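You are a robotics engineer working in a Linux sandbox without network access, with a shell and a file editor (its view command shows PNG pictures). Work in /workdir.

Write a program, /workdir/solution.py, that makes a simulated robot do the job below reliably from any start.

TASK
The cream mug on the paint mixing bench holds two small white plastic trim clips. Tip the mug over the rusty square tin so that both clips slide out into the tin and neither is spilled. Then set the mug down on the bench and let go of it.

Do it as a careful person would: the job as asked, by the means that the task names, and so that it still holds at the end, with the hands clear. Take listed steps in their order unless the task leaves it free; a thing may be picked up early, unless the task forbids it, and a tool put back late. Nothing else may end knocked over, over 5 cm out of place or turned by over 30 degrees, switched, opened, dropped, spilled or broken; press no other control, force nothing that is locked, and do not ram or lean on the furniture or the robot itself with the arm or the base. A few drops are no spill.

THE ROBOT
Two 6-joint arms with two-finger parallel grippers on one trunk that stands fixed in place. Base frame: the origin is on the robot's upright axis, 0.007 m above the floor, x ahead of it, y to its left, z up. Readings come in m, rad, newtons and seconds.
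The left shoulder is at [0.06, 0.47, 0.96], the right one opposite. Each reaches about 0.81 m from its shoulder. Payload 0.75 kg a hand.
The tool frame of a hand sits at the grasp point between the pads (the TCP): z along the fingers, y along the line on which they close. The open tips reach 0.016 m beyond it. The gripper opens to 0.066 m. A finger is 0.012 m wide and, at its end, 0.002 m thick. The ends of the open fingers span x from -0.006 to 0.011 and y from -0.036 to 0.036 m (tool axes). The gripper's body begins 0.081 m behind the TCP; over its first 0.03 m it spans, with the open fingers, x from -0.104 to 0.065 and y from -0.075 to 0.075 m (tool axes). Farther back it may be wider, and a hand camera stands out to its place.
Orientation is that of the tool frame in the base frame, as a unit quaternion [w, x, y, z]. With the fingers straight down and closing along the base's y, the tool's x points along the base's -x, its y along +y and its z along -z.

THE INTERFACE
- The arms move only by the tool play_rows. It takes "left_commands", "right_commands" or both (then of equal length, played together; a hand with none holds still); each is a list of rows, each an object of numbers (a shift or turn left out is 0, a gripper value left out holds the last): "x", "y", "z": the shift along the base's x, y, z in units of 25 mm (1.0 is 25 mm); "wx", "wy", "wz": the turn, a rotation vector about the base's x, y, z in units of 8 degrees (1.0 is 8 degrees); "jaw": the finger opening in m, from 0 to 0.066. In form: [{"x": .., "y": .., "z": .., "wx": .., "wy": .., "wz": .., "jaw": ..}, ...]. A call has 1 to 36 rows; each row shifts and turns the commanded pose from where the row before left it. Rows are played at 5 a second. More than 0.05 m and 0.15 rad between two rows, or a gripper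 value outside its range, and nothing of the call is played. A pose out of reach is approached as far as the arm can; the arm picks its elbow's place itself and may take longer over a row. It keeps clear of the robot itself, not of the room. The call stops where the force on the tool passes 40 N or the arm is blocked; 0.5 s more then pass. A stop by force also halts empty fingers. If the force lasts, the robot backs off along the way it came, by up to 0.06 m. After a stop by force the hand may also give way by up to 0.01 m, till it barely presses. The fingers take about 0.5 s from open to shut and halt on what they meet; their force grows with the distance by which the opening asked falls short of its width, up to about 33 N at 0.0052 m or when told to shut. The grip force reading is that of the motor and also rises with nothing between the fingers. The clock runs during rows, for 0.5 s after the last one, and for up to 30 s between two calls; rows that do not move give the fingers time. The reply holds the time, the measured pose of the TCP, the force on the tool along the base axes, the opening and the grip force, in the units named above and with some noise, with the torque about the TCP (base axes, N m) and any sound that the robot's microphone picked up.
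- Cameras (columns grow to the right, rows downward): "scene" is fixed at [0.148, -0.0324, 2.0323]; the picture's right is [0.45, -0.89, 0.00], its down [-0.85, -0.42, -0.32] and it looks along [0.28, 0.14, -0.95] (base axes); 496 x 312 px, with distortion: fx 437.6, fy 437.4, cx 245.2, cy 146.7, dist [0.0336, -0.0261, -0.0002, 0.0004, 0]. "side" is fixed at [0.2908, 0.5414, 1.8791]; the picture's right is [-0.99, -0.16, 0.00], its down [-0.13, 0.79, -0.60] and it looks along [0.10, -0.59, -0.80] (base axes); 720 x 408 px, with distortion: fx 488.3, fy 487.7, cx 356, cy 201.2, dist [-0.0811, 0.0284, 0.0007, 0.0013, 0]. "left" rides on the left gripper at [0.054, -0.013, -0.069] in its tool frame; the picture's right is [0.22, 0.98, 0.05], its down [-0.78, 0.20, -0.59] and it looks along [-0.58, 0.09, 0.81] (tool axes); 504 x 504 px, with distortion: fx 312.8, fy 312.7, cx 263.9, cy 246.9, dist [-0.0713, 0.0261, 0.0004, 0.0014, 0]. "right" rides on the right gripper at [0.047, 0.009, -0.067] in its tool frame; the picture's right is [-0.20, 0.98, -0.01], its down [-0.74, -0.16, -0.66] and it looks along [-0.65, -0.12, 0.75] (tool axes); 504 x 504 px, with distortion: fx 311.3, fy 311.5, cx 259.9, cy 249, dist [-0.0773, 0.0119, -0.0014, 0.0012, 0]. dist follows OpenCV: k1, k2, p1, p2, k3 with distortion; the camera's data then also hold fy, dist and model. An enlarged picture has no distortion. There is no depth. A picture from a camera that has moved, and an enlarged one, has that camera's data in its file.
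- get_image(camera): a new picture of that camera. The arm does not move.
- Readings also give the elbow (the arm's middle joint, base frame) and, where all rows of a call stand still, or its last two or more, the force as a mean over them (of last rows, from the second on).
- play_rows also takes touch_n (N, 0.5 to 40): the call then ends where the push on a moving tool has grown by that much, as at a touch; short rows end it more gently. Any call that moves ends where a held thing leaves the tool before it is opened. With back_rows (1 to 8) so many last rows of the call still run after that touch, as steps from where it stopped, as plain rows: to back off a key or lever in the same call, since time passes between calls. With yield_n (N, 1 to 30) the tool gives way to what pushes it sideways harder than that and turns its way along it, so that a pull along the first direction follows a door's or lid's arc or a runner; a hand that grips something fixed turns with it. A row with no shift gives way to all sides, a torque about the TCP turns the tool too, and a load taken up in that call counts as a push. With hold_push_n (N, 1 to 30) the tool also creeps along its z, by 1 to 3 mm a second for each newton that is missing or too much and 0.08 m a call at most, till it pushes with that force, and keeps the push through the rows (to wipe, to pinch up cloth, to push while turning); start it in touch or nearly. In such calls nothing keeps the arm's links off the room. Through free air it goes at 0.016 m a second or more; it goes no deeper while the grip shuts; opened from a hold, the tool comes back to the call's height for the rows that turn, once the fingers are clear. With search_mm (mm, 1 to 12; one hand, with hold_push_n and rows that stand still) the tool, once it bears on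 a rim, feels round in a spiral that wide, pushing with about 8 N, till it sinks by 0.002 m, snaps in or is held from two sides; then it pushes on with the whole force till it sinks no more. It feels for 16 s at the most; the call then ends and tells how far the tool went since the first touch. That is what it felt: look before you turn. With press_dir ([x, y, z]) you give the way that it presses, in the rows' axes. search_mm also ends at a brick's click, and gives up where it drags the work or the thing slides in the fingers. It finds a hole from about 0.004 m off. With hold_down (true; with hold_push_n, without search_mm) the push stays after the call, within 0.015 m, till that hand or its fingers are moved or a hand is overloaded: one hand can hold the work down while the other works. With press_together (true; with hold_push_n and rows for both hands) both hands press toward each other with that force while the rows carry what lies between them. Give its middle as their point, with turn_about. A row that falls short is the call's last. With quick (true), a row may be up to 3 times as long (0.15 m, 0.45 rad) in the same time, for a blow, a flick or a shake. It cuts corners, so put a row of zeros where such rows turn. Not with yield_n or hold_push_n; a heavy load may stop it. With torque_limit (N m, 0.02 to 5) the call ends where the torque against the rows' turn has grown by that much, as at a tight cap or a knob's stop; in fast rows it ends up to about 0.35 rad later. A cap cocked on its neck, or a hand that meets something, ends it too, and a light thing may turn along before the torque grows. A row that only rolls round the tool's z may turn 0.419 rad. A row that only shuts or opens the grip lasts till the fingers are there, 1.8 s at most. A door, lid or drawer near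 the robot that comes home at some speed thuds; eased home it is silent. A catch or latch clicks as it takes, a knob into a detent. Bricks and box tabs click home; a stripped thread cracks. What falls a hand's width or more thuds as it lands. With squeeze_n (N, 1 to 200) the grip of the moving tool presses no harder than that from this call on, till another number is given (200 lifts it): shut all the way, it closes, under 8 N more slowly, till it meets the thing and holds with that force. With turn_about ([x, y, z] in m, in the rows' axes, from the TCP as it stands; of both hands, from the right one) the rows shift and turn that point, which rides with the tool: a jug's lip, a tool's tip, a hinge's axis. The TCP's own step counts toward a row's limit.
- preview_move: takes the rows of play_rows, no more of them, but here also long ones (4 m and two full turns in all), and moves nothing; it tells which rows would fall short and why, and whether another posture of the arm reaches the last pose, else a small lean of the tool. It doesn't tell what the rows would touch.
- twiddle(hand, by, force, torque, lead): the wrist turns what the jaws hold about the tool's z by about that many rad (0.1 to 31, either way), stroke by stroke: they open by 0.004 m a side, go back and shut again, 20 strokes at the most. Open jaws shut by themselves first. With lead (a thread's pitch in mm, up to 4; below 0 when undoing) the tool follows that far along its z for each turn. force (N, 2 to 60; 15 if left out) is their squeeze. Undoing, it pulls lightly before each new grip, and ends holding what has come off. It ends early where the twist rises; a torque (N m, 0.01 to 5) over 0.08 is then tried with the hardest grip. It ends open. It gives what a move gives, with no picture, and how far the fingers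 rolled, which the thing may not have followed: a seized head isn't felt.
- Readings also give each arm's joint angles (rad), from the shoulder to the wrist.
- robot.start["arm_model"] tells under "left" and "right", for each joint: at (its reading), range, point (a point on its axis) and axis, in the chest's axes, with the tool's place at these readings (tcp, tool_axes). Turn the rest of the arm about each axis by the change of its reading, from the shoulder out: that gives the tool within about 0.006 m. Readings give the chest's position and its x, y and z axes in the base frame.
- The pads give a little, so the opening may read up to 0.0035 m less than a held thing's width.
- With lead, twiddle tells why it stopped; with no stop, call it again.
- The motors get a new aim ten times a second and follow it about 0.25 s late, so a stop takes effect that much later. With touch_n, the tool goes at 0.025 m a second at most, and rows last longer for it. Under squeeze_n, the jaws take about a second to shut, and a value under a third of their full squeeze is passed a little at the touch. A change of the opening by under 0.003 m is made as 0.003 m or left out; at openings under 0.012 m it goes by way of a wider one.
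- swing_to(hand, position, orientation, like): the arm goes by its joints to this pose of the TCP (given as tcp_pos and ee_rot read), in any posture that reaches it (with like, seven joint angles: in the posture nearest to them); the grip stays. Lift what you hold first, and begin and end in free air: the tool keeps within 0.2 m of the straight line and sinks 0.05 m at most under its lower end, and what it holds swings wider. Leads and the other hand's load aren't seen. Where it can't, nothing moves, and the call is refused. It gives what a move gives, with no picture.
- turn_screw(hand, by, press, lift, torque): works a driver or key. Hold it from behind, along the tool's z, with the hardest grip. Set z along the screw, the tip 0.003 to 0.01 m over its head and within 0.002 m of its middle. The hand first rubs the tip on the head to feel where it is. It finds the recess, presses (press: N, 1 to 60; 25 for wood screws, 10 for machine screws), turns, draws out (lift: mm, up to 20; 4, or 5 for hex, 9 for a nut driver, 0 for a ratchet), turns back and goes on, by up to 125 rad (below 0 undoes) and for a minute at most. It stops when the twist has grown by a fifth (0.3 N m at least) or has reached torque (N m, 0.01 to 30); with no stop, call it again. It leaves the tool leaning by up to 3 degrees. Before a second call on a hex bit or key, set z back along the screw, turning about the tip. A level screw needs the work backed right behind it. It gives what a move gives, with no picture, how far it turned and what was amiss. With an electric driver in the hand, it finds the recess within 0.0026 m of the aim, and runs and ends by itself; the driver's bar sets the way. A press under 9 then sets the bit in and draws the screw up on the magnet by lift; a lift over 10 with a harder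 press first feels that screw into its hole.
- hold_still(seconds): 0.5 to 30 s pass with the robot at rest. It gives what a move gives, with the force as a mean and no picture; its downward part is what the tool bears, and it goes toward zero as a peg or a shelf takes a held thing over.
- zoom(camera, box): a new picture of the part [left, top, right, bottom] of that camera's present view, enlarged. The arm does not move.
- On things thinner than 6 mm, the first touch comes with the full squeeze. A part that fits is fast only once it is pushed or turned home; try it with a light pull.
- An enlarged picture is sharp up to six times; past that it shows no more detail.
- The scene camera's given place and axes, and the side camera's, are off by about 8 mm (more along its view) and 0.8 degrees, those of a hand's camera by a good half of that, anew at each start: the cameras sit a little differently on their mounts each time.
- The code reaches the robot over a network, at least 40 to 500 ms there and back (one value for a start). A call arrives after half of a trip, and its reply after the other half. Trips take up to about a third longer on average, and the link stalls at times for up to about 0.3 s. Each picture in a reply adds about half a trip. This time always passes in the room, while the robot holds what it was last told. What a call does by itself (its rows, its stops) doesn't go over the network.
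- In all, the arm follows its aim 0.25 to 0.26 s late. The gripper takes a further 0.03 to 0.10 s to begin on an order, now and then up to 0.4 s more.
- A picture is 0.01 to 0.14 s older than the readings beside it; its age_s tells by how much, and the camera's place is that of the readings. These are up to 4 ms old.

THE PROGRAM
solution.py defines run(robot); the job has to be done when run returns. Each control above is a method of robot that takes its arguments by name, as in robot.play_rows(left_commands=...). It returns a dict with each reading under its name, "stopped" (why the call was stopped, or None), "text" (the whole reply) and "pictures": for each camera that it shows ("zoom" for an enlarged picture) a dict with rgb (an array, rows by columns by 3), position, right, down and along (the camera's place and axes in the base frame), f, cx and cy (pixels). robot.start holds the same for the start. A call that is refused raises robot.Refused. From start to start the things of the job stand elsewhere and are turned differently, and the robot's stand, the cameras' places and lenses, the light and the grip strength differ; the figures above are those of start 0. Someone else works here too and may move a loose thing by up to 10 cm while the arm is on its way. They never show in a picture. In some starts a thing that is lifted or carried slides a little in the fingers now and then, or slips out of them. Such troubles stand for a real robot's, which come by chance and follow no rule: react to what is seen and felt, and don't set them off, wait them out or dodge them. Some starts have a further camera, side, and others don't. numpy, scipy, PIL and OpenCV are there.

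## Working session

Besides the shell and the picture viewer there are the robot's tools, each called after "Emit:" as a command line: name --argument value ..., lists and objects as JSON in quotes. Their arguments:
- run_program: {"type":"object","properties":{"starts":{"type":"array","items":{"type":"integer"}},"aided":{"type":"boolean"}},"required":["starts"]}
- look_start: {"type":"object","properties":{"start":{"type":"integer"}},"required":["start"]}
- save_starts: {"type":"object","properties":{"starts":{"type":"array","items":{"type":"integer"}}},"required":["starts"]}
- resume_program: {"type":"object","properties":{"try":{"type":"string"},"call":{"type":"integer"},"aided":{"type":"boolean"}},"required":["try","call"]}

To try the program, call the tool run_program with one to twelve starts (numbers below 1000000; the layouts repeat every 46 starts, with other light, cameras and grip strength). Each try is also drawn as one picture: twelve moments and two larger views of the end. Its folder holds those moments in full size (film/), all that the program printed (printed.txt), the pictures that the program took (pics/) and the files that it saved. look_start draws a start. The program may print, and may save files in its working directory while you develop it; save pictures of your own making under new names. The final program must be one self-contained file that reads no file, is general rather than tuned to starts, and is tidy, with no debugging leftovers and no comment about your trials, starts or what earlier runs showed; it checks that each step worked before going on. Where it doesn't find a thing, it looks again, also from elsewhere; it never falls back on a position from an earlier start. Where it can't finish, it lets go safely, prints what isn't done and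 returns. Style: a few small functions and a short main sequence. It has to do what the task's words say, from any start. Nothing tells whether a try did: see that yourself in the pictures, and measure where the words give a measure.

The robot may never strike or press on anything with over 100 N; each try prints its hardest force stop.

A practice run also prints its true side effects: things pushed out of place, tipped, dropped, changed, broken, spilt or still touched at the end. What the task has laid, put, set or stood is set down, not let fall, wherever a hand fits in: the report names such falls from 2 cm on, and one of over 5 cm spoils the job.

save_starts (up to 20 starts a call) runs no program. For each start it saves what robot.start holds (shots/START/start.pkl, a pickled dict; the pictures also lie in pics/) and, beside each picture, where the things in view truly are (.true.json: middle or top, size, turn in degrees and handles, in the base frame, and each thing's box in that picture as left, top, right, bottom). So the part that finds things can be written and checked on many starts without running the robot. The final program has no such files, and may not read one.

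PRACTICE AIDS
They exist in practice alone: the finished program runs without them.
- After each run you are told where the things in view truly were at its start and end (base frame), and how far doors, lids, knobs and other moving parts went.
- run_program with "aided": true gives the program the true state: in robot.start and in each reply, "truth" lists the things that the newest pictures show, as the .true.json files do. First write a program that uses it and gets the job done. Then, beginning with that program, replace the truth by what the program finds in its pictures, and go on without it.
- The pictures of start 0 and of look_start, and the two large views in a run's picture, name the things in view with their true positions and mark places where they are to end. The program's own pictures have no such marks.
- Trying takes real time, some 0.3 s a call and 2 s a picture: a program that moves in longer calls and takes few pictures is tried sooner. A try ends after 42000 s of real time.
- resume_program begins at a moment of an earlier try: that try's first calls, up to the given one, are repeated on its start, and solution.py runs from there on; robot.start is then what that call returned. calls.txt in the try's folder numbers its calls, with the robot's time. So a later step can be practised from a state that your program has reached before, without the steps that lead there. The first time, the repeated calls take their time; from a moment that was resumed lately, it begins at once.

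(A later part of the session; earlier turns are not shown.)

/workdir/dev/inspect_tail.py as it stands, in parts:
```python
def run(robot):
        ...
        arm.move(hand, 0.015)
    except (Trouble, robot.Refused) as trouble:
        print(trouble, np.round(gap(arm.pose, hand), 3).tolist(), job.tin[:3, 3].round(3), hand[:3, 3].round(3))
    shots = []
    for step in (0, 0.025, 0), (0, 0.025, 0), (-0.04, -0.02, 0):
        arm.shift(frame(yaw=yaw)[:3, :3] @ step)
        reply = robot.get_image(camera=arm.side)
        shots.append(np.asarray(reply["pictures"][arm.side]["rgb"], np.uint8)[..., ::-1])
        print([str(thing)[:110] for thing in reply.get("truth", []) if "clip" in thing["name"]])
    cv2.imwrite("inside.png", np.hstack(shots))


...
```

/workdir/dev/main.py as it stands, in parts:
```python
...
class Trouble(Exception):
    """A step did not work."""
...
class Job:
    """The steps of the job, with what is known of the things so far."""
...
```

View /workdir/view/inside_b2.png

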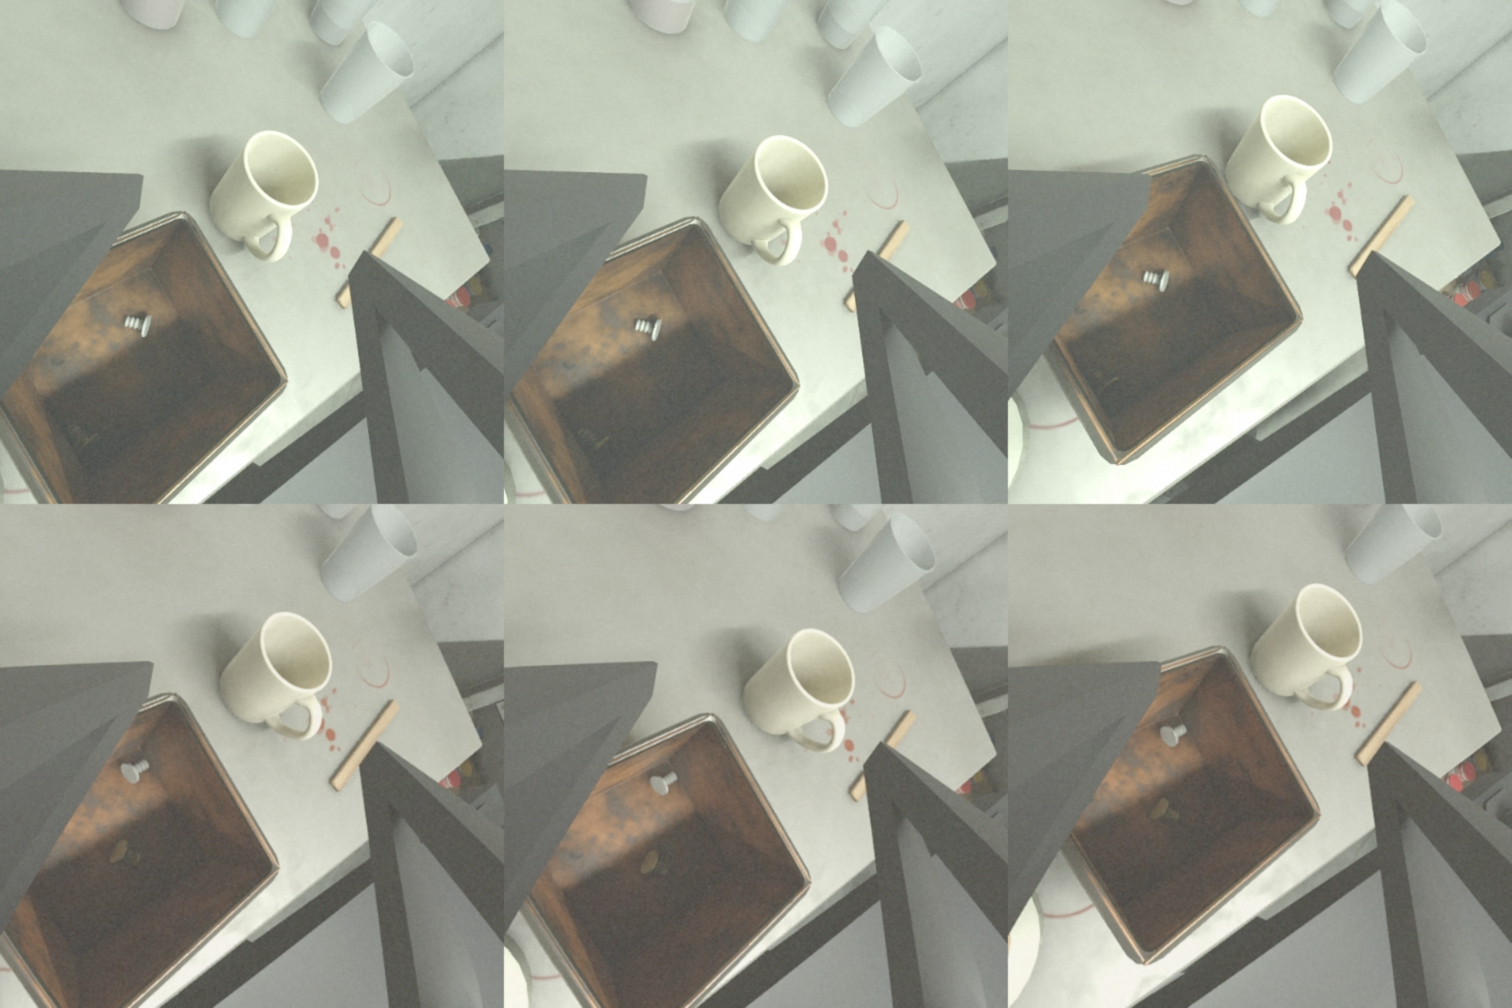

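```bash
cd /workdir && cat > dev/inject.py <<'E'


_aim, _ONCE = Job.aim, []
def _aimed(self):
    got = _aim(self)
    if not _ONCE:
        _ONCE.append(1)
        raise Trouble("injected: give up this grip")
    return got
Job.aim = _aimed
E
cat dev/main.py dev/dbg.py dev/inject.py > solution.py
```

```text
(no output)
```

Emit:
run_program --starts '[10007,33,42,32]' --aided true

```text
start 10007: the program ran to its end; ended at 342 s after 248 calls; force stops 1, the hardest at 40 N; side effects: none; picture: runs/049_start10007/film.png
truly, at the start (base frame, m): mug middle [0.491, -0.08, 0.93], turned 176.0 degrees; rusty brush tin middle [0.528, 0.1, 0.945], turned 15.0 degrees; masking tape roll middle [0.349, 0.39, 0.895], turned -102.0 degrees; masking tape roll middle [0.349, 0.561, 0.895], turned -91.0 degrees; spray gun cup middle [0.347, 0.715, 0.94], turned -104.0 degrees; stirring stick middle [0.455, -0.29, 0.887], turned -120.0 degrees; spray gun cup middle [0.487, 0.709, 0.94], turned -106.0 degrees; mixing cup middle [0.617, -0.291, 0.938], turned -33.0 degrees; gun washer start button middle [0.588, 0.746, 0.953], slid to -0.0 (shut 0.0, open 0.004)
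truly, at the end (base frame, m): mug middle [0.427, -0.137, 0.93], turned -165.0 degrees; rusty brush tin middle [0.528, 0.1, 0.945], turned 15.0 degrees; masking tape roll middle [0.349, 0.39, 0.895], turned -102.0 degrees; masking tape roll middle [0.349, 0.561, 0.895], turned -91.0 degrees; spray gun cup middle [0.347, 0.715, 0.94], turned -104.0 degrees; stirring stick middle [0.455, -0.29, 0.887], turned -120.0 degrees; spray gun cup middle [0.487, 0.709, 0.94], turned -106.0 degrees; mixing cup middle [0.617, -0.291, 0.938], turned -33.0 degrees; gun washer start button middle [0.588, 0.746, 0.953], slid to -0.0 (shut 0.0, open 0.004); mixing bench middle drawer middle [0.462, 0.55, 0.743], slid to 0.0 (shut 0.0, open 0.336)
truly, parts that move: gun washer start button slides from 0 (shut) to 4 (open) mm: -0 at the start, -0 to -0 on the way, -0 at the end; mixing bench right drawer slides from 0 (shut) to 336 (open) mm: 0 at the start, 0 to 0 on the way, 0 at the end; kitchen scale tare button slides from 0 (shut) to 2 (open) mm: -0 at the start, -0 to -0 on the way, -0 at the end; mixing bench middle drawer slides from 0 (shut) to 336 (open) mm: 0 at the start, 0 to 0 on the way, 0 at the end
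Trouble: injected: give up this grip
The mug has been emptied over the tin and stands on the bench.

start 33: the program ran to its end; ended at 227 s after 145 calls; force stops 0; side effects: none; picture: runs/049_start33/film.png
truly, at the start (base frame, m): 
truly, at the end (base frame, m): 
Trouble: injected: give up this grip
The mug has been emptied over the tin and stands on the bench.

start 42: the program ran to its end; ended at 329 s after 207 calls; force stops 0; side effects: none; picture: runs/049_start42/film.png
truly, at the start (base frame, m): mug middle [0.533, -0.011, 0.93], turned 170.0 degrees; rusty brush tin middle [0.559, 0.129, 0.945], turned 97.0 degrees; masking tape roll middle [0.43, 0.503, 0.936], turned -81.0 degrees; masking tape roll middle [0.422, 0.361, 0.936], turned 37.0 degrees; spray gun cup middle [0.436, 0.657, 0.94], turned -107.0 degrees; spray gun cup middle [0.575, 0.644, 0.94], turned -108.0 degrees; engine enamel tin middle [0.458, 0.8, 0.932], turned -109.0 degrees; stirring stick middle [0.441, -0.148, 0.887], turned -53.0 degrees; mixing cup middle [0.65, -0.306, 0.938], turned -95.0 degrees
truly, at the end (base frame, m): mug middle [0.472, -0.054, 0.93], turned -120.0 degrees; rusty brush tin middle [0.559, 0.129, 0.945], turned 97.0 degrees; masking tape roll middle [0.43, 0.503, 0.936], turned -81.0 degrees; masking tape roll middle [0.422, 0.361, 0.936], turned 37.0 degrees; spray gun cup middle [0.436, 0.657, 0.94], turned -107.0 degrees; spray gun cup middle [0.575, 0.644, 0.94], turned -108.0 degrees; engine enamel tin middle [0.458, 0.8, 0.932], turned -109.0 degrees; stirring stick middle [0.441, -0.148, 0.887], turned -53.0 degrees; mixing cup middle [0.65, -0.306, 0.938], turned -95.0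 degrees
truly, parts that move: mixing bench right drawer slides from 0 (shut) to 336 (open) mm: 0 at the start, 0 to 0 on the way, 0 at the end; kitchen scale tare button slides from 0 (shut) to 2 (open) mm: -0 at the start, -0 to -0 on the way, -0 at the end
Trouble: injected: give up this grip
The mug has been emptied over the tin and stands on the bench.

start 32: the program ran to its end; ended at 206 s after 143 calls; force stops 0; side effects: none; picture: runs/049_start32/film.png
truly, at the start (base frame, m): mug middle [0.481, -0.211, 0.931], turned 163.0 degrees; rusty brush tin middle [0.434, 0.023, 0.946], turned -34.0 degrees; trim clip middle [0.486, -0.212, 0.899], turned -107.0 degrees; trim clip middle [0.511, -0.22, 0.899], turned -107.0 degrees; masking tape roll middle [0.422, 0.479, 0.937], turned -82.0 degrees; stirring stick middle [0.367, -0.399, 0.888], turned -70.0 degrees; spray gun cup middle [0.389, 0.645, 0.941], turned -107.0 degrees; masking tape roll middle [0.38, 0.297, 0.896], turned -114.0 degrees; spray gun cup middle [0.519, 0.602, 0.941], turned -130.0 degrees; engine enamel tin middle [0.41, 0.789, 0.933], turned -108.0 degrees; mixing cup middle [0.619, -0.333, 0.939], turned -89.0 degrees; gun washer start button middle [0.63, 0.665, 0.954], slid to -0.0 (shut 0.0, open 0.004)
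truly, at the end (base frame, m): mug middle [0.479, -0.21, 0.931], turned 117.0 degrees; rusty brush tin middle [0.434, 0.023, 0.946], turned -34.0 degrees; trim clip middle [0.453, 0.047, 0.893], turned 85.0 degrees; trim clip middle [0.425, 0.084, 0.893], turned -150.0 degrees; masking tape roll middle [0.422, 0.479, 0.937], turned -82.0 degrees; stirring stick middle [0.367, -0.399, 0.888], turned -70.0 degrees; spray gun cup middle [0.389, 0.645, 0.941], turned -107.0 degrees; masking tape roll middle [0.38, 0.297, 0.896], turned -114.0 degrees; spray gun cup middle [0.519, 0.602, 0.941], turned -130.0 degrees; engine enamel tin middle [0.41, 0.789, 0.933], turned -108.0 degrees; mixing cup middle [0.619, -0.333, 0.939], turned -89.0 degrees; gun washer start button middle [0.63, 0.665, 0.954], slid to -0.0 (shut 0.0, open 0.004)
truly, parts that move: gun washer start button slides from 0 (shut) to 4 (open) mm: -0 at the start, -0 to -0 on the way, -0 at the end; mixing bench right drawer slides from 0 (shut) to 336 (open) mm: 41.8 at the start, 41.8 to 41.8 on the way, 41.8 at the end; kitchen scale tare button slides from 0 (shut) to 2 (open) mm: -0 at the start, -0 to -0 on the way, -0 at the end
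Trouble: injected: give up this grip
The mug has been emptied over the tin and stands on the bench.
```

```bash
cd /workdir && cp dev/main.py solution.py && grep -H -B2 -A1 STOP runs/049_*/log.txt | cut -c1-260; python3 dev/g.py 049 | cut -c1-420
```

```text
runs/049_start10007/log.txt-  fit 25 locate tin 0.58 517.2 115.7 875.5 100.5 -0.7 -0.7 | off 4.7 2.6 3.3 -5.4 -0.7 -0.7
runs/049_start10007/log.txt-50.7 r rise_to 2 503.5 108.8 1144.6 52.4 -20.2 -3.3 w 6.7/27 F 18 e0.041 j0,-32,-4 ([0.534, 0.065, 1.135], 141.0, 22) 
runs/049_start10007/log.txt:52.0 r draw_back 12 499.0 85.3 1119.2 55.4 -16.6 -1.4 w 6.7/26 F 26 e0.006 j-8,-36,7 ([0.531, 0.044, 1.109], 144.0, 18) STOP stopped in row 4 (right hand): the force on the tool passed its limit 
runs/049_start10007/log.txt-52.9 r rise_to 2 504.7 92.5 1130.1 55.3 -14.0 -1.3 w 6.7/26 F 13 e0.015 j-10,-29,9 ([0.536, 0.051, 1.121], 144.0, 16) 
049_start10007  <.44> rGRIP9.2/33 aim[.54 T22/23 w6.7] <.46> aim[.42 T26/23 w6.7] <.18> cameras cam[.48 T24/23 w66.0] <.58> STOP(draw_back:force) <.45> lan[.52 T4/6 w6.5] lan[.33 T10/6 w6.5] t6 t3 <.45> <.44> rGRIP10.7/29 shift_mug <.45> <.42> lGRIP9.2/33 aim[.48 T14/11 w7.0] <.44> aim[.40 T12/11 w7.0] <.45> {T104 1,4,38} {T120 -26,2,37} !! {T135 -33,1,43} {T150 -40,9,56} <.41> lan[.34 T14/13 w5.0] lan[.44 T11/13 w5.
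     Trouble: injected: give up this grip / OK / 
049_start32  <.42> rGRIP9.2/34 aim[.51 T11/5 w6.5] <.33> aim[.61 T7/5 w6.5] <.37> <.45> lan[.56 T1/7 w6.5] lan[.48 T7/7 w6.5] t13 t11 t10 t9 <.44> <.44> rGRIP9.2/33 aim[.47 T10/9 w6.7] <.40> aim[.58 T8/9 w6.7] <.39> {T101 4,-1,40} {T116 -18,-1,39} !! {T130 -29,-1,42} {T143 -35,-7,56} <.45> lan[.54 T7/10 w6.7] lan[.52 T9/10 w6.7] t24 t24 t23 t23 t3 <.46> 
     Trouble: injected: give up this grip / OK / 
049_start33  <.43> rGRIP9.6/22 aim[.50 T11/? w4.7] <.44> aim[.48 T16/? w4.7] <.36> <.43> lan[.56 T13/? w4.7] lan[.43 T19/? w4.7] <.39> <.40> rGRIP9.4/22 aim[.50 T15/? w7.0] <.43> aim[.55 T14/? w7.0] <.42> !! <.40> lan[.54 T2/? w7.0] lan[.56 T2/? w7.0] <.43> 
     Trouble: injected: give up this grip / OK / 
049_start42  <.14> <.45> rGRIP9.9/27 shift_mug <.27> <.48> lGRIP9.6/28 aim[.52 T1/4 w7.0] <.40> aim[.39 T2/4 w7.0] <.49> <.49> lan[.34 T3/8 w7.0] lan[.51 T5/8 w7.0] t13 t8 <.28> <.49> lGRIP9.0/27 aim[.46 T11/8 w7.0] <.49> aim[.48 T5/8 w7.0] <.50> {T104 6,1,35} {T119 -20,1,33} !! {T134 -33,-0,39} {T149 -38,7,51} <.47> lan[.49 T10/7 w7.0] lan[.54 T9/7 w7.0] <.27> 
     Trouble: injected: give up this grip / OK / 
```

```bash
cd /workdir && md5sum solution.py dev/main.py runs/032_start45/solution.py
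```

```text
a7d0573892a935ed1735bf1a10fa86d5  solution.py
a7d0573892a935ed1735bf1a10fa86d5  dev/main.py
a7d0573892a935ed1735bf1a10fa86d5  runs/032_start45/solution.py
```

Emit:
run_program --starts '[151001,262013,373021,484039,595042,606057,717064,828079,939085,140096]'

```text
start 151001: the program ran to its end; ended at 216 s after 144 calls; force stops 0; side effects: none; picture: runs/050_start151001/film.png
truly, at the start (base frame, m): mug middle [0.531, -0.014, 0.921], turned 178.0 degrees; rusty brush tin middle [0.489, 0.147, 0.936], turned -115.0 degrees; trim clip middle [0.536, -0.014, 0.889], turned -92.0 degrees; trim clip middle [0.562, -0.015, 0.889], turned -92.0 degrees; masking tape roll middle [0.289, 0.412, 0.886], turned -96.0 degrees; masking tape roll middle [0.271, 0.582, 0.886], turned -84.0 degrees; spray gun cup middle [0.253, 0.736, 0.931], turned -98.0 degrees; spray gun cup middle [0.392, 0.744, 0.931], turned -99.0 degrees; stirring stick middle [0.395, -0.193, 0.878], turned -40.0 degrees; kitchen scale tare button middle [0.601, 0.343, 0.893], slid to -0.0 (shut 0.0, open 0.002); gun washer start button middle [0.489, 0.791, 0.944], slid to -0.0 (shut 0.0, open 0.004); mixing cup middle [0.582, -0.234, 0.929], turned -80.0 degrees; mixing bench middle drawer middle [0.384, 0.583, 0.734], slid to 0.0 (shut 0.0, open 0.336)
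truly, at the end (base frame, m): mug middle [0.49, -0.062, 0.921], turned -120.0 degrees; rusty brush tin middle [0.489, 0.147, 0.936], turned -115.0 degrees; trim clip middle [0.452, 0.176, 0.882], turned -16.0 degrees; masking tape roll middle [0.289, 0.412, 0.886], turned -96.0 degrees; masking tape roll middle [0.271, 0.582, 0.886], turned -84.0 degrees; spray gun cup middle [0.253, 0.736, 0.931], turned -98.0 degrees; spray gun cup middle [0.392, 0.744, 0.931], turned -99.0 degrees; stirring stick middle [0.395, -0.193, 0.878], turned -40.0 degrees; kitchen scale tare button middle [0.601, 0.343, 0.893], slid to -0.0 (shut 0.0, open 0.002); gun washer start button middle [0.489, 0.791, 0.944], slid to -0.0 (shut 0.0, open 0.004); mixing cup middle [0.582, -0.234, 0.929], turned -80.0 degrees; mixing bench middle drawer middle [0.384, 0.583, 0.734], slid to 0.0 (shut 0.0, open 0.336)
truly, parts that move: kitchen scale tare button slides from 0 (shut) to 2 (open) mm: -0 at the start, -0 to -0 on the way, -0 at the end; gun washer start button slides from 0 (shut) to 4 (open) mm: -0 at the start, -0 to -0 on the way, -0 at the end; mixing bench middle drawer slides from 0 (shut) to 336 (open) mm: 0 at the start, 0 to 0 on the way, 0 at the end; mixing bench right drawer slides from 0 (shut) to 336 (open) mm: 0 at the start, 0 to 0 on the way, 0 at the end
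The mug has been emptied over the tin and stands on the bench.

start 262013: the program ran to its end; ended at 135 s after 84 calls; force stops 0; side effects: none; picture: runs/050_start262013/film.png
truly, at the start (base frame, m): 
truly, at the end (base frame, m): 
The mug has been emptied over the tin and stands on the bench.

start 373021: the program ran to its end; ended at 148 s after 87 calls; force stops 0; side effects: none; picture: runs/050_start373021/film.png
truly, at the start (base frame, m): mug middle [0.425, -0.167, 0.936], turned -176.0 degrees; rusty brush tin middle [0.469, 0.008, 0.951], turned -143.0 degrees; masking tape roll middle [0.379, 0.474, 0.942], turned 103.0 degrees; spray gun cup middle [0.373, 0.628, 0.946], turned -103.0 degrees; stirring stick middle [0.353, -0.296, 0.893], turned -80.0 degrees; masking tape roll middle [0.412, 0.276, 0.901], turned -102.0 degrees; spray gun cup middle [0.512, 0.626, 0.946], turned -104.0 degrees; engine enamel tin middle [0.384, 0.773, 0.938], turned -104.0 degrees; gun washer start button middle [0.613, 0.665, 0.959], slid to -0.0 (shut 0.0, open 0.004); mixing bench middle drawer middle [0.454, 0.467, 0.749], slid to 0.0384 (shut 0.0, open 0.336)
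truly, at the end (base frame, m): mug middle [0.426, -0.186, 0.936], turned 152.0 degrees; rusty brush tin middle [0.469, 0.008, 0.951], turned -143.0 degrees; masking tape roll middle [0.379, 0.474, 0.942], turned 103.0 degrees; spray gun cup middle [0.373, 0.628, 0.946], turned -103.0 degrees; stirring stick middle [0.353, -0.296, 0.893], turned -80.0 degrees; masking tape roll middle [0.412, 0.276, 0.901], turned -102.0 degrees; spray gun cup middle [0.512, 0.626, 0.946], turned -104.0 degrees; engine enamel tin middle [0.384, 0.773, 0.938], turned -104.0 degrees; gun washer start button middle [0.613, 0.665, 0.959], slid to -0.0 (shut 0.0, open 0.004); mixing bench middle drawer middle [0.454, 0.467, 0.749], slid to 0.0384 (shut 0.0, open 0.336)
truly, parts that move: gun washer start button slides from 0 (shut) to 4 (open) mm: -0 at the start, -0 to -0 on the way, -0 at the end; mixing bench middle drawer slides from 0 (shut) to 336 (open) mm: 38.4 at the start, 38.4 to 38.4 on the way, 38.4 at the end; mixing bench right drawer slides from 0 (shut) to 336 (open) mm: 0 at the start, 0 to 0 on the way, 0 at the end; kitchen scale tare button slides from 0 (shut) to 2 (open) mm: -0 at the start, -0 to -0 on the way, -0 at the end
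The mug has been emptied over the tin and stands on the bench.

start 484039: the program ran to its end; ended at 170 s after 106 calls; force stops 0; side effects: none; picture: runs/050_start484039/film.png
truly, at the start (base frame, m): mug middle [0.539, -0.114, 0.928], turned -173.0 degrees; rusty brush tin middle [0.493, 0.06, 0.943], turned 46.0 degrees; trim clip middle [0.544, -0.113, 0.896], turned -83.0 degrees; trim clip middle [0.569, -0.11, 0.896], turned -83.0 degrees; masking tape roll middle [0.324, 0.544, 0.893], turned -84.0 degrees; masking tape roll middle [0.343, 0.374, 0.893], turned -96.0 degrees; spray gun cup middle [0.305, 0.697, 0.938], turned -98.0 degrees; spray gun cup middle [0.444, 0.706, 0.938], turned -99.0 degrees; stirring stick middle [0.446, -0.279, 0.884], turned -122.0 degrees; gun washer start button middle [0.541, 0.754, 0.95], slid to -0.0 (shut 0.0, open 0.004); engine enamel tin middle [0.304, 0.842, 0.929], turned -99.0 degrees; mixing bench middle drawer middle [0.438, 0.545, 0.741], slid to 0.0 (shut 0.0, open 0.336)
truly, at the end (base frame, m): mug middle [0.544, -0.096, 0.928], turned 164.0 degrees; rusty brush tin middle [0.492, 0.06, 0.943], turned 46.0 degrees; trim clip middle [0.429, 0.063, 0.889], turned 124.0 degrees; masking tape roll middle [0.324, 0.544, 0.893], turned -84.0 degrees; masking tape roll middle [0.343, 0.374, 0.893], turned -96.0 degrees; spray gun cup middle [0.305, 0.697, 0.938], turned -98.0 degrees; stirring stick middle [0.446, -0.279, 0.884], turned -122.0 degrees; spray gun cup middle [0.444, 0.706, 0.938], turned -99.0 degrees; gun washer start button middle [0.541, 0.754, 0.95], slid to -0.0 (shut 0.0, open 0.004); engine enamel tin middle [0.304, 0.842, 0.929], turned -99.0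 degrees; mixing bench middle drawer middle [0.438, 0.545, 0.741], slid to 0.0 (shut 0.0, open 0.336)
truly, parts that move: gun washer start button slides from 0 (shut) to 4 (open) mm: -0 at the start, -0 to -0 on the way, -0 at the end; mixing bench middle drawer slides from 0 (shut) to 336 (open) mm: 0 at the start, 0 to 0 on the way, 0 at the end; mixing bench right drawer slides from 0 (shut) to 336 (open) mm: 0 at the start, 0 to 0 on the way, 0 at the end; kitchen scale tare button slides from 0 (shut) to 2 (open) mm: -0 at the start, -0 to -0 on the way, -0 at the end
The mug has been emptied over the tin and stands on the bench.

start 595042: the program ran to its end; ended at 117 s after 82 calls; force stops 0; side effects: none; picture: runs/050_start595042/film.png
truly, at the start (base frame, m): mug middle [0.481, -0.211, 0.931], turned 163.0 degrees; rusty brush tin middle [0.434, 0.023, 0.946], turned -34.0 degrees; trim clip middle [0.486, -0.212, 0.899], turned -107.0 degrees; masking tape roll middle [0.422, 0.479, 0.937], turned -82.0 degrees; stirring stick middle [0.367, -0.399, 0.888], turned -70.0 degrees; spray gun cup middle [0.389, 0.645, 0.941], turned -107.0 degrees; masking tape roll middle [0.38, 0.297, 0.896], turned -114.0 degrees; spray gun cup middle [0.519, 0.602, 0.941], turned -130.0 degrees; engine enamel tin middle [0.41, 0.789, 0.933], turned -108.0 degrees; mixing cup middle [0.619, -0.333, 0.939], turned -89.0 degrees; gun washer start button middle [0.63, 0.665, 0.954], slid to -0.0 (shut 0.0, open 0.004)
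truly, at the end (base frame, m): mug middle [0.502, -0.185, 0.931], turned 133.0 degrees; rusty brush tin middle [0.434, 0.023, 0.946], turned -34.0 degrees; trim clip middle [0.405, 0.04, 0.893], turned 61.0 degrees; trim clip middle [0.394, 0.026, 0.893], turned 57.0 degrees; masking tape roll middle [0.422, 0.479, 0.937], turned -82.0 degrees; stirring stick middle [0.367, -0.399, 0.888], turned -70.0 degrees; spray gun cup middle [0.389, 0.645, 0.941], turned -107.0 degrees; masking tape roll middle [0.38, 0.297, 0.896], turned -114.0 degrees; spray gun cup middle [0.519, 0.602, 0.941], turned -130.0 degrees; engine enamel tin middle [0.41, 0.789, 0.933], turned -108.0 degrees; mixing cup middle [0.619, -0.333, 0.939], turned -89.0 degrees; gun washer start button middle [0.63, 0.665, 0.954], slid to -0.0 (shut 0.0, open 0.004)
truly, parts that move: gun washer start button slides from 0 (shut) to 4 (open) mm: -0 at the start, -0 to -0 on the way, -0 at the end; mixing bench right drawer slides from 0 (shut) to 336 (open) mm: 41.8 at the start, 41.8 to 41.8 on the way, 41.8 at the end; kitchen scale tare button slides from 0 (shut) to 2 (open) mm: -0 at the start, -0 to -0 on the way, -0 at the end
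The mug has been emptied over the tin and stands on the bench.

start 606057: the program ran to its end; ended at 143 s after 97 calls; force stops 0; side effects: none; picture: runs/050_start606057/film.png
truly, at the start (base frame, m): mug middle [0.425, -0.167, 0.936], turned -176.0 degrees; rusty brush tin middle [0.469, 0.008, 0.951], turned -143.0 degrees; trim clip middle [0.43, -0.167, 0.904], turned -86.0 degrees; trim clip middle [0.456, -0.165, 0.904], turned -86.0 degrees; masking tape roll middle [0.379, 0.474, 0.942], turned 103.0 degrees; spray gun cup middle [0.373, 0.628, 0.946], turned -103.0 degrees; stirring stick middle [0.353, -0.296, 0.893], turned -80.0 degrees; masking tape roll middle [0.412, 0.276, 0.901], turned -102.0 degrees; spray gun cup middle [0.512, 0.626, 0.946], turned -104.0 degrees; engine enamel tin middle [0.384, 0.773, 0.938], turned -104.0 degrees; gun washer start button middle [0.613, 0.665, 0.959], slid to -0.0 (shut 0.0, open 0.004); mixing bench middle drawer middle [0.454, 0.467, 0.749], slid to 0.0384 (shut 0.0, open 0.336)
truly, at the end (base frame, m): mug middle [0.424, -0.18, 0.936], turned 158.0 degrees; rusty brush tin middle [0.469, 0.008, 0.951], turned -143.0 degrees; trim clip middle [0.457, 0.045, 0.897], turned 3.0 degrees; trim clip middle [0.484, -0.041, 0.897], turned 113.0 degrees; masking tape roll middle [0.379, 0.474, 0.942], turned 103.0 degrees; spray gun cup middle [0.373, 0.628, 0.946], turned -103.0 degrees; stirring stick middle [0.353, -0.296, 0.893], turned -80.0 degrees; masking tape roll middle [0.412, 0.276, 0.901], turned -102.0 degrees; spray gun cup middle [0.512, 0.626, 0.946], turned -104.0 degrees; engine enamel tin middle [0.384, 0.773, 0.938], turned -104.0 degrees; gun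 washer start button middle [0.613, 0.665, 0.959], slid to -0.0 (shut 0.0, open 0.004); mixing bench middle drawer middle [0.454, 0.467, 0.749], slid to 0.0384 (shut 0.0, open 0.336)
truly, parts that move: gun washer start button slides from 0 (shut) to 4 (open) mm: -0 at the start, -0 to -0 on the way, -0 at the end; mixing bench middle drawer slides from 0 (shut) to 336 (open) mm: 38.4 at the start, 38.4 to 38.4 on the way, 38.4 at the end; mixing bench right drawer slides from 0 (shut) to 336 (open) mm: 0 at the start, 0 to 0 on the way, 0 at the end; kitchen scale tare button slides from 0 (shut) to 2 (open) mm: -0 at the start, -0 to -0 on the way, -0 at the end
The mug has been emptied over the tin and stands on the bench.

start 717064: the program ran to its end; ended at 121 s after 91 calls; force stops 0; side effects: none; picture: runs/050_start717064/film.png
truly, at the start (base frame, m): mug middle [0.593, -0.093, 0.934], turned 166.0 degrees; rusty brush tin middle [0.545, 0.06, 0.949], turned 165.0 degrees; trim clip middle [0.597, -0.094, 0.902], turned -104.0 degrees; trim clip middle [0.623, -0.1, 0.902], turned -104.0 degrees; masking tape roll middle [0.406, 0.516, 0.94], turned -77.0 degrees; masking tape roll middle [0.411, 0.345, 0.94], turned -11.0 degrees; spray gun cup middle [0.401, 0.67, 0.944], turned -103.0 degrees; spray gun cup middle [0.541, 0.668, 0.944], turned -104.0 degrees; stirring stick middle [0.523, -0.284, 0.891], turned -62.0 degrees; engine enamel tin middle [0.413, 0.815, 0.936], turned -104.0 degrees
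truly, at the end (base frame, m): mug middle [0.61, -0.094, 0.934], turned 136.0 degrees; rusty brush tin middle [0.545, 0.06, 0.949], turned 165.0 degrees; trim clip middle [0.587, 0.047, 0.895], turned 76.0 degrees; trim clip middle [0.5, 0.073, 0.895], turned 137.0 degrees; masking tape roll middle [0.406, 0.516, 0.94], turned -77.0 degrees; masking tape roll middle [0.411, 0.345, 0.94], turned -11.0 degrees; spray gun cup middle [0.401, 0.67, 0.944], turned -103.0 degrees; spray gun cup middle [0.541, 0.668, 0.944], turned -104.0 degrees; stirring stick middle [0.523, -0.284, 0.891], turned -62.0 degrees; engine enamel tin middle [0.413, 0.815, 0.936], turned -104.0 degrees
truly, parts that move: mixing bench right drawer slides from 0 (shut) to 336 (open) mm: 0 at the start, 0 to 0 on the way, 0 at the end; kitchen scale tare button slides from 0 (shut) to 2 (open) mm: -0 at the start, -0 to -0 on the way, -0 at the end
The mug has been emptied over the tin and stands on the bench.

start 828079: the program ran to its end; ended at 137 s after 92 calls; force stops 0; side effects: none; picture: runs/050_start828079/film.png
truly, at the start (base frame, m): 
truly, at the end (base frame, m): 
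The mug has been emptied over the tin and stands on the bench.

start 939085: the program ran to its end; ended at 131 s after 85 calls; force stops 0; side effects: none; picture: runs/050_start939085/film.png
truly, at the start (base frame, m): mug middle [0.52, -0.103, 0.923], turned -158.0 degrees; rusty brush tin middle [0.491, 0.052, 0.938], turned 102.0 degrees; trim clip middle [0.525, -0.101, 0.891], turned -68.0 degrees; trim clip middle [0.549, -0.091, 0.891], turned -68.0 degrees; masking tape roll middle [0.371, 0.435, 0.888], turned -98.0 degrees; masking tape roll middle [0.358, 0.605, 0.888], turned -86.0 degrees; spray gun cup middle [0.345, 0.759, 0.933], turned -100.0 degrees; stirring stick middle [0.503, -0.29, 0.88], turned -58.0 degrees; spray gun cup middle [0.484, 0.764, 0.933], turned -101.0 degrees
truly, at the end (base frame, m): mug middle [0.522, -0.102, 0.923], turned -179.0 degrees; rusty brush tin middle [0.491, 0.052, 0.938], turned 102.0 degrees; trim clip middle [0.509, 0.063, 0.886], turned 167.0 degrees; trim clip middle [0.533, 0.044, 0.884], turned 176.0 degrees; masking tape roll middle [0.371, 0.435, 0.888], turned -98.0 degrees; masking tape roll middle [0.358, 0.605, 0.888], turned -86.0 degrees; spray gun cup middle [0.345, 0.759, 0.933], turned -100.0 degrees; stirring stick middle [0.503, -0.29, 0.88], turned -58.0 degrees; spray gun cup middle [0.484, 0.764, 0.933], turned -101.0 degrees
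truly, parts that move: mixing bench right drawer slides from 0 (shut) to 336 (open) mm: 0 at the start, 0 to 0 on the way, 0 at the end; kitchen scale tare button slides from 0 (shut) to 2 (open) mm: -0 at the start, -0 to -0 on the way, -0 at the end
The mug has been emptied over the tin and stands on the bench.

start 140096: the program ran to its end; ended at 137 s after 103 calls; force stops 0; side effects: none; picture: runs/050_start140096/film.png
truly, at the start (base frame, m): mug middle [0.462, -0.078, 0.929], turned -167.0 degrees; rusty brush tin middle [0.501, 0.1, 0.944], turned -93.0 degrees; trim clip middle [0.467, -0.077, 0.897], turned -77.0 degrees; trim clip middle [0.492, -0.071, 0.897], turned -77.0 degrees; masking tape roll middle [0.329, 0.527, 0.894], turned -87.0 degrees; masking tape roll middle [0.341, 0.356, 0.894], turned -98.0 degrees; spray gun cup middle [0.317, 0.68, 0.939], turned -100.0 degrees; spray gun cup middle [0.456, 0.684, 0.939], turned -102.0 degrees; stirring stick middle [0.378, -0.243, 0.886], turned -106.0 degrees; gun washer start button middle [0.555, 0.728, 0.952], slid to -0.0 (shut 0.0, open 0.004); engine enamel tin middle [0.322, 0.826, 0.931], turned -102.0 degrees; mixing bench middle drawer middle [0.443, 0.524, 0.742], slid to 0.0 (shut 0.0, open 0.336)
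truly, at the end (base frame, m): mug middle [0.463, -0.055, 0.929], turned 172.0 degrees; rusty brush tin middle [0.501, 0.1, 0.944], turned -93.0 degrees; trim clip middle [0.548, 0.069, 0.892], turned 24.0 degrees; trim clip middle [0.471, 0.136, 0.89], turned 8.0 degrees; masking tape roll middle [0.329, 0.527, 0.894], turned -87.0 degrees; masking tape roll middle [0.341, 0.356, 0.894], turned -98.0 degrees; spray gun cup middle [0.317, 0.68, 0.939], turned -100.0 degrees; spray gun cup middle [0.456, 0.684, 0.939], turned -102.0 degrees; stirring stick middle [0.378, -0.243, 0.886], turned -106.0 degrees; gun washer start button middle [0.555, 0.728, 0.952], slid to -0.0 (shut 0.0, open 0.004); engine enamel tin middle [0.322, 0.826, 0.931], turned -102.0 degrees; mixing bench middle drawer middle [0.443, 0.524, 0.742], slid to 0.0 (shut 0.0, open 0.336)
truly, parts that move: gun washer start button slides from 0 (shut) to 4 (open) mm: -0 at the start, -0 to -0 on the way, -0 at the end; mixing bench middle drawer slides from 0 (shut) to 336 (open) mm: 0 at the start, 0 to 0 on the way, 0 at the end; mixing bench right drawer slides from 0 (shut) to 336 (open) mm: 0 at the start, 0 to 0 on the way, 0 at the end; kitchen scale tare button slides from 0 (shut) to 2 (open) mm: -0 at the start, -0 to -0 on the way, -0 at the end
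The mug has been emptied over the tin and stands on the bench.
```

```bash
cd /workdir && sed -i 's/print(\[str(thing)\[:110\] for/print([thing["centre"] for/' dev/inspect_tail.py && cat dev/main.py dev/inspect_tail.py > solution.py
```

```text
(no output)
```

Emit:
resume_program --try "050_start151001" --call 144 --aided true

```text
start 151001: the program ran to its end; ended at 239 s after 20 calls; force stops 0; side effects: none; picture: runs/051_start151001/film.png
truly, at the start (base frame, m): mug middle [0.531, -0.014, 0.921], turned 178.0 degrees; rusty brush tin middle [0.489, 0.147, 0.936], turned -115.0 degrees; trim clip middle [0.536, -0.014, 0.889], turned -92.0 degrees; trim clip middle [0.562, -0.015, 0.889], turned -92.0 degrees; masking tape roll middle [0.289, 0.412, 0.886], turned -96.0 degrees; masking tape roll middle [0.271, 0.582, 0.886], turned -84.0 degrees; spray gun cup middle [0.253, 0.736, 0.931], turned -98.0 degrees; spray gun cup middle [0.392, 0.744, 0.931], turned -99.0 degrees; stirring stick middle [0.395, -0.193, 0.878], turned -40.0 degrees; kitchen scale tare button middle [0.601, 0.343, 0.893], slid to -0.0 (shut 0.0, open 0.002); gun washer start button middle [0.489, 0.791, 0.944], slid to -0.0 (shut 0.0, open 0.004); mixing cup middle [0.582, -0.234, 0.929], turned -80.0 degrees; mixing bench middle drawer middle [0.384, 0.583, 0.734], slid to 0.0 (shut 0.0, open 0.336)
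truly, at the end (base frame, m): mug middle [0.49, -0.062, 0.921], turned -120.0 degrees; rusty brush tin middle [0.489, 0.147, 0.936], turned -115.0 degrees; trim clip middle [0.542, 0.167, 0.882], turned -138.0 degrees; trim clip middle [0.452, 0.176, 0.882], turned -16.0 degrees; kitchen scale tare button middle [0.601, 0.343, 0.893], slid to -0.0 (shut 0.0, open 0.002); cup of thinner middle [0.732, -0.018, 0.929], turned -57.0 degrees; cup of red base coat middle [0.779, 0.09, 0.929], turned -137.0 degrees; masking tape roll middle [0.289, 0.412, 0.886], turned -96.0 degrees; mixing bench right drawer middle [0.427, -0.038, 0.734], slid to 0.0 (shut 0.0, open 0.336); kitchen scale middle [0.683, 0.403, 0.883], turned -86.0 degrees; stirring stick middle [0.395, -0.193, 0.878], turned -40.0 degrees; mixing cup middle [0.582, -0.234, 0.929], turned -80.0 degrees
truly, parts that move: kitchen scale tare button slides from 0 (shut) to 2 (open) mm: -0 at the start, -0 to -0 on the way, -0 at the end; gun washer start button slides from 0 (shut) to 4 (open) mm: -0 at the start, -0 to -0 on the way, -0 at the end; mixing bench middle drawer slides from 0 (shut) to 336 (open) mm: 0 at the start, 0 to 0 on the way, 0 at the end; mixing bench right drawer slides from 0 (shut) to 336 (open) mm: 0 at the start, 0 to 0 on the way, 0 at the end
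[[0.542, 0.167, 0.882], [0.452, 0.176, 0.882]]
[[0.542, 0.167, 0.882], [0.452, 0.176, 0.882]]
[[0.542, 0.167, 0.882], [0.452, 0.176, 0.882]]
```

Emit:
resume_program --try "050_start373021" --call 87 --aided true

```text
start 373021: the program ran to its end; ended at 175 s after 20 calls; force stops 0; side effects: none; picture: runs/052_start373021/film.png
truly, at the start (base frame, m): mug middle [0.425, -0.167, 0.936], turned -176.0 degrees; rusty brush tin middle [0.469, 0.008, 0.951], turned -143.0 degrees; masking tape roll middle [0.379, 0.474, 0.942], turned 103.0 degrees; spray gun cup middle [0.373, 0.628, 0.946], turned -103.0 degrees; stirring stick middle [0.353, -0.296, 0.893], turned -80.0 degrees; masking tape roll middle [0.412, 0.276, 0.901], turned -102.0 degrees; spray gun cup middle [0.512, 0.626, 0.946], turned -104.0 degrees; engine enamel tin middle [0.384, 0.773, 0.938], turned -104.0 degrees; gun washer start button middle [0.613, 0.665, 0.959], slid to -0.0 (shut 0.0, open 0.004); mixing bench middle drawer middle [0.454, 0.467, 0.749], slid to 0.0384 (shut 0.0, open 0.336)
truly, at the end (base frame, m): mug middle [0.426, -0.186, 0.936], turned 152.0 degrees; rusty brush tin middle [0.469, 0.008, 0.951], turned -143.0 degrees; trim clip middle [0.497, 0.041, 0.897], turned 55.0 degrees; trim clip middle [0.458, -0.06, 0.899], turned -19.0 degrees; masking tape roll middle [0.412, 0.276, 0.901], turned -102.0 degrees; stirring stick middle [0.353, -0.296, 0.893], turned -80.0 degrees; kitchen scale tare button middle [0.69, 0.21, 0.908], slid to -0.0 (shut 0.0, open 0.002); mixing bench right drawer middle [0.486, -0.157, 0.749], slid to 0.0 (shut 0.0, open 0.336); cup of red base coat middle [0.818, -0.073, 0.944], turned -63.0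 degrees; kitchen scale middle [0.776, 0.264, 0.898], turned -91.0 degrees
truly, parts that move: gun washer start button slides from 0 (shut) to 4 (open) mm: -0 at the start, -0 to -0 on the way, -0 at the end; mixing bench middle drawer slides from 0 (shut) to 336 (open) mm: 38.4 at the start, 38.4 to 38.4 on the way, 38.4 at the end; mixing bench right drawer slides from 0 (shut) to 336 (open) mm: 0 at the start, 0 to 0 on the way, 0 at the end; kitchen scale tare button slides from 0 (shut) to 2 (open) mm: -0 at the start, -0 to -0 on the way, -0 at the end
[[0.497, 0.041, 0.897], [0.458, -0.06, 0.899]]
[[0.497, 0.041, 0.897], [0.458, -0.06, 0.899]]
[[0.497, 0.041, 0.897], [0.458, -0.06, 0.899]]
```

Emit:
resume_program --try "050_start484039" --call 106 --aided true

```text
start 484039: the program ran to its end; ended at 193 s after 20 calls; force stops 0; side effects: none; picture: runs/053_start484039/film.png
truly, at the start (base frame, m): mug middle [0.539, -0.114, 0.928], turned -173.0 degrees; rusty brush tin middle [0.493, 0.06, 0.943], turned 46.0 degrees; trim clip middle [0.544, -0.113, 0.896], turned -83.0 degrees; trim clip middle [0.569, -0.11, 0.896], turned -83.0 degrees; masking tape roll middle [0.324, 0.544, 0.893], turned -84.0 degrees; masking tape roll middle [0.343, 0.374, 0.893], turned -96.0 degrees; spray gun cup middle [0.305, 0.697, 0.938], turned -98.0 degrees; spray gun cup middle [0.444, 0.706, 0.938], turned -99.0 degrees; stirring stick middle [0.446, -0.279, 0.884], turned -122.0 degrees; gun washer start button middle [0.541, 0.754, 0.95], slid to -0.0 (shut 0.0, open 0.004); engine enamel tin middle [0.304, 0.842, 0.929], turned -99.0 degrees; mixing bench middle drawer middle [0.438, 0.545, 0.741], slid to 0.0 (shut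 0.0, open 0.336)
truly, at the end (base frame, m): mug middle [0.544, -0.096, 0.928], turned 164.0 degrees; rusty brush tin middle [0.492, 0.06, 0.943], turned 46.0 degrees; trim clip middle [0.541, 0.047, 0.889], turned -129.0 degrees; trim clip middle [0.429, 0.063, 0.889], turned 124.0 degrees; kitchen scale tare button middle [0.656, 0.306, 0.9], slid to -0.0 (shut 0.0, open 0.002); stirring stick middle [0.446, -0.279, 0.884], turned -122.0 degrees; mixing bench right drawer middle [0.484, -0.076, 0.741], slid to 0.0 (shut 0.0, open 0.336); masking tape roll middle [0.343, 0.374, 0.893], turned -96.0 degrees; cup of red base coat middle [0.857, 0.101, 0.936], turned -111.0 degrees; mixing cup middle [0.69, -0.259, 0.936], turned -86.0 degrees; cup of thinner middle [0.813, -0.136, 0.936], turned -47.0 degrees; kitchen scale middle [0.737, 0.367, 0.889], turned -86.0 degrees
truly, parts that move: gun washer start button slides from 0 (shut) to 4 (open) mm: -0 at the start, -0 to -0 on the way, -0 at the end; mixing bench middle drawer slides from 0 (shut) to 336 (open) mm: 0 at the start, 0 to 0 on the way, 0 at the end; mixing bench right drawer slides from 0 (shut) to 336 (open) mm: 0 at the start, 0 to 0 on the way, 0 at the end; kitchen scale tare button slides from 0 (shut) to 2 (open) mm: -0 at the start, -0 to -0 on the way, -0 at the end
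[[0.541, 0.047, 0.889], [0.429, 0.063, 0.889]]
[[0.541, 0.047, 0.889], [0.429, 0.063, 0.889]]
[[0.541, 0.047, 0.889], [0.429, 0.063, 0.889]]
```

Emit:
resume_program --try "050_start262013" --call 84 --aided true

```text
start 262013: the program ran to its end; ended at 160 s after 21 calls; force stops 0; side effects: none; picture: runs/054_start262013/film.png
truly, at the start (base frame, m): 
truly, at the end (base frame, m): 
[]
[]
[]
```

Emit:
resume_program --try "050_start828079" --call 92 --aided true

```text
start 828079: the program ran to its end; ended at 160 s after 20 calls; force stops 0; side effects: none; picture: runs/055_start828079/film.png
truly, at the start (base frame, m): 
truly, at the end (base frame, m): 
[]
[]
[]
```

```bash
cd /workdir && cp dev/main.py solution.py && md5sum solution.py runs/050_start140096/solution.py && python3 -c "
import cv2,numpy as np
im=np.vstack([cv2.imread(f'runs/{r}/inside.png') for r in ('054_start262013','055_start828079')])
im=np.clip((cv2.GaussianBlur(im,(0,0),0.6).astype(float)-15)/240,0,1)**0.55*255
cv2.imwrite('view/inside_b3.png',im.astype(np.uint8))"
```

```text
a7d0573892a935ed1735bf1a10fa86d5  solution.py
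a7d0573892a935ed1735bf1a10fa86d5  runs/050_start140096/solution.py
```

View /workdir/view/inside_b3.png

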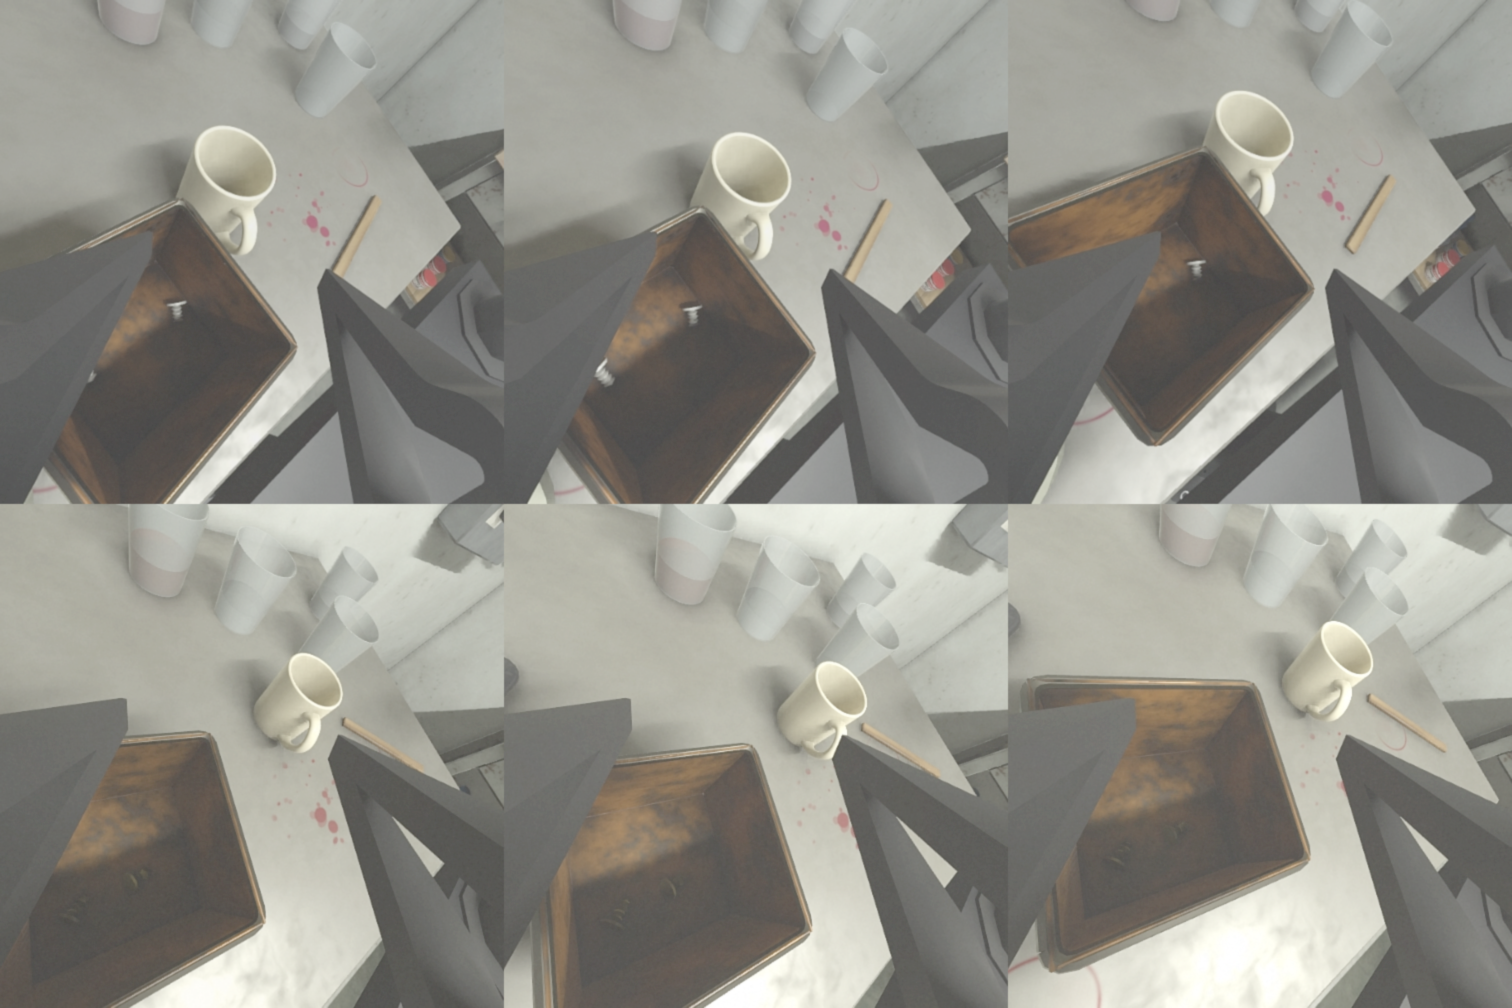

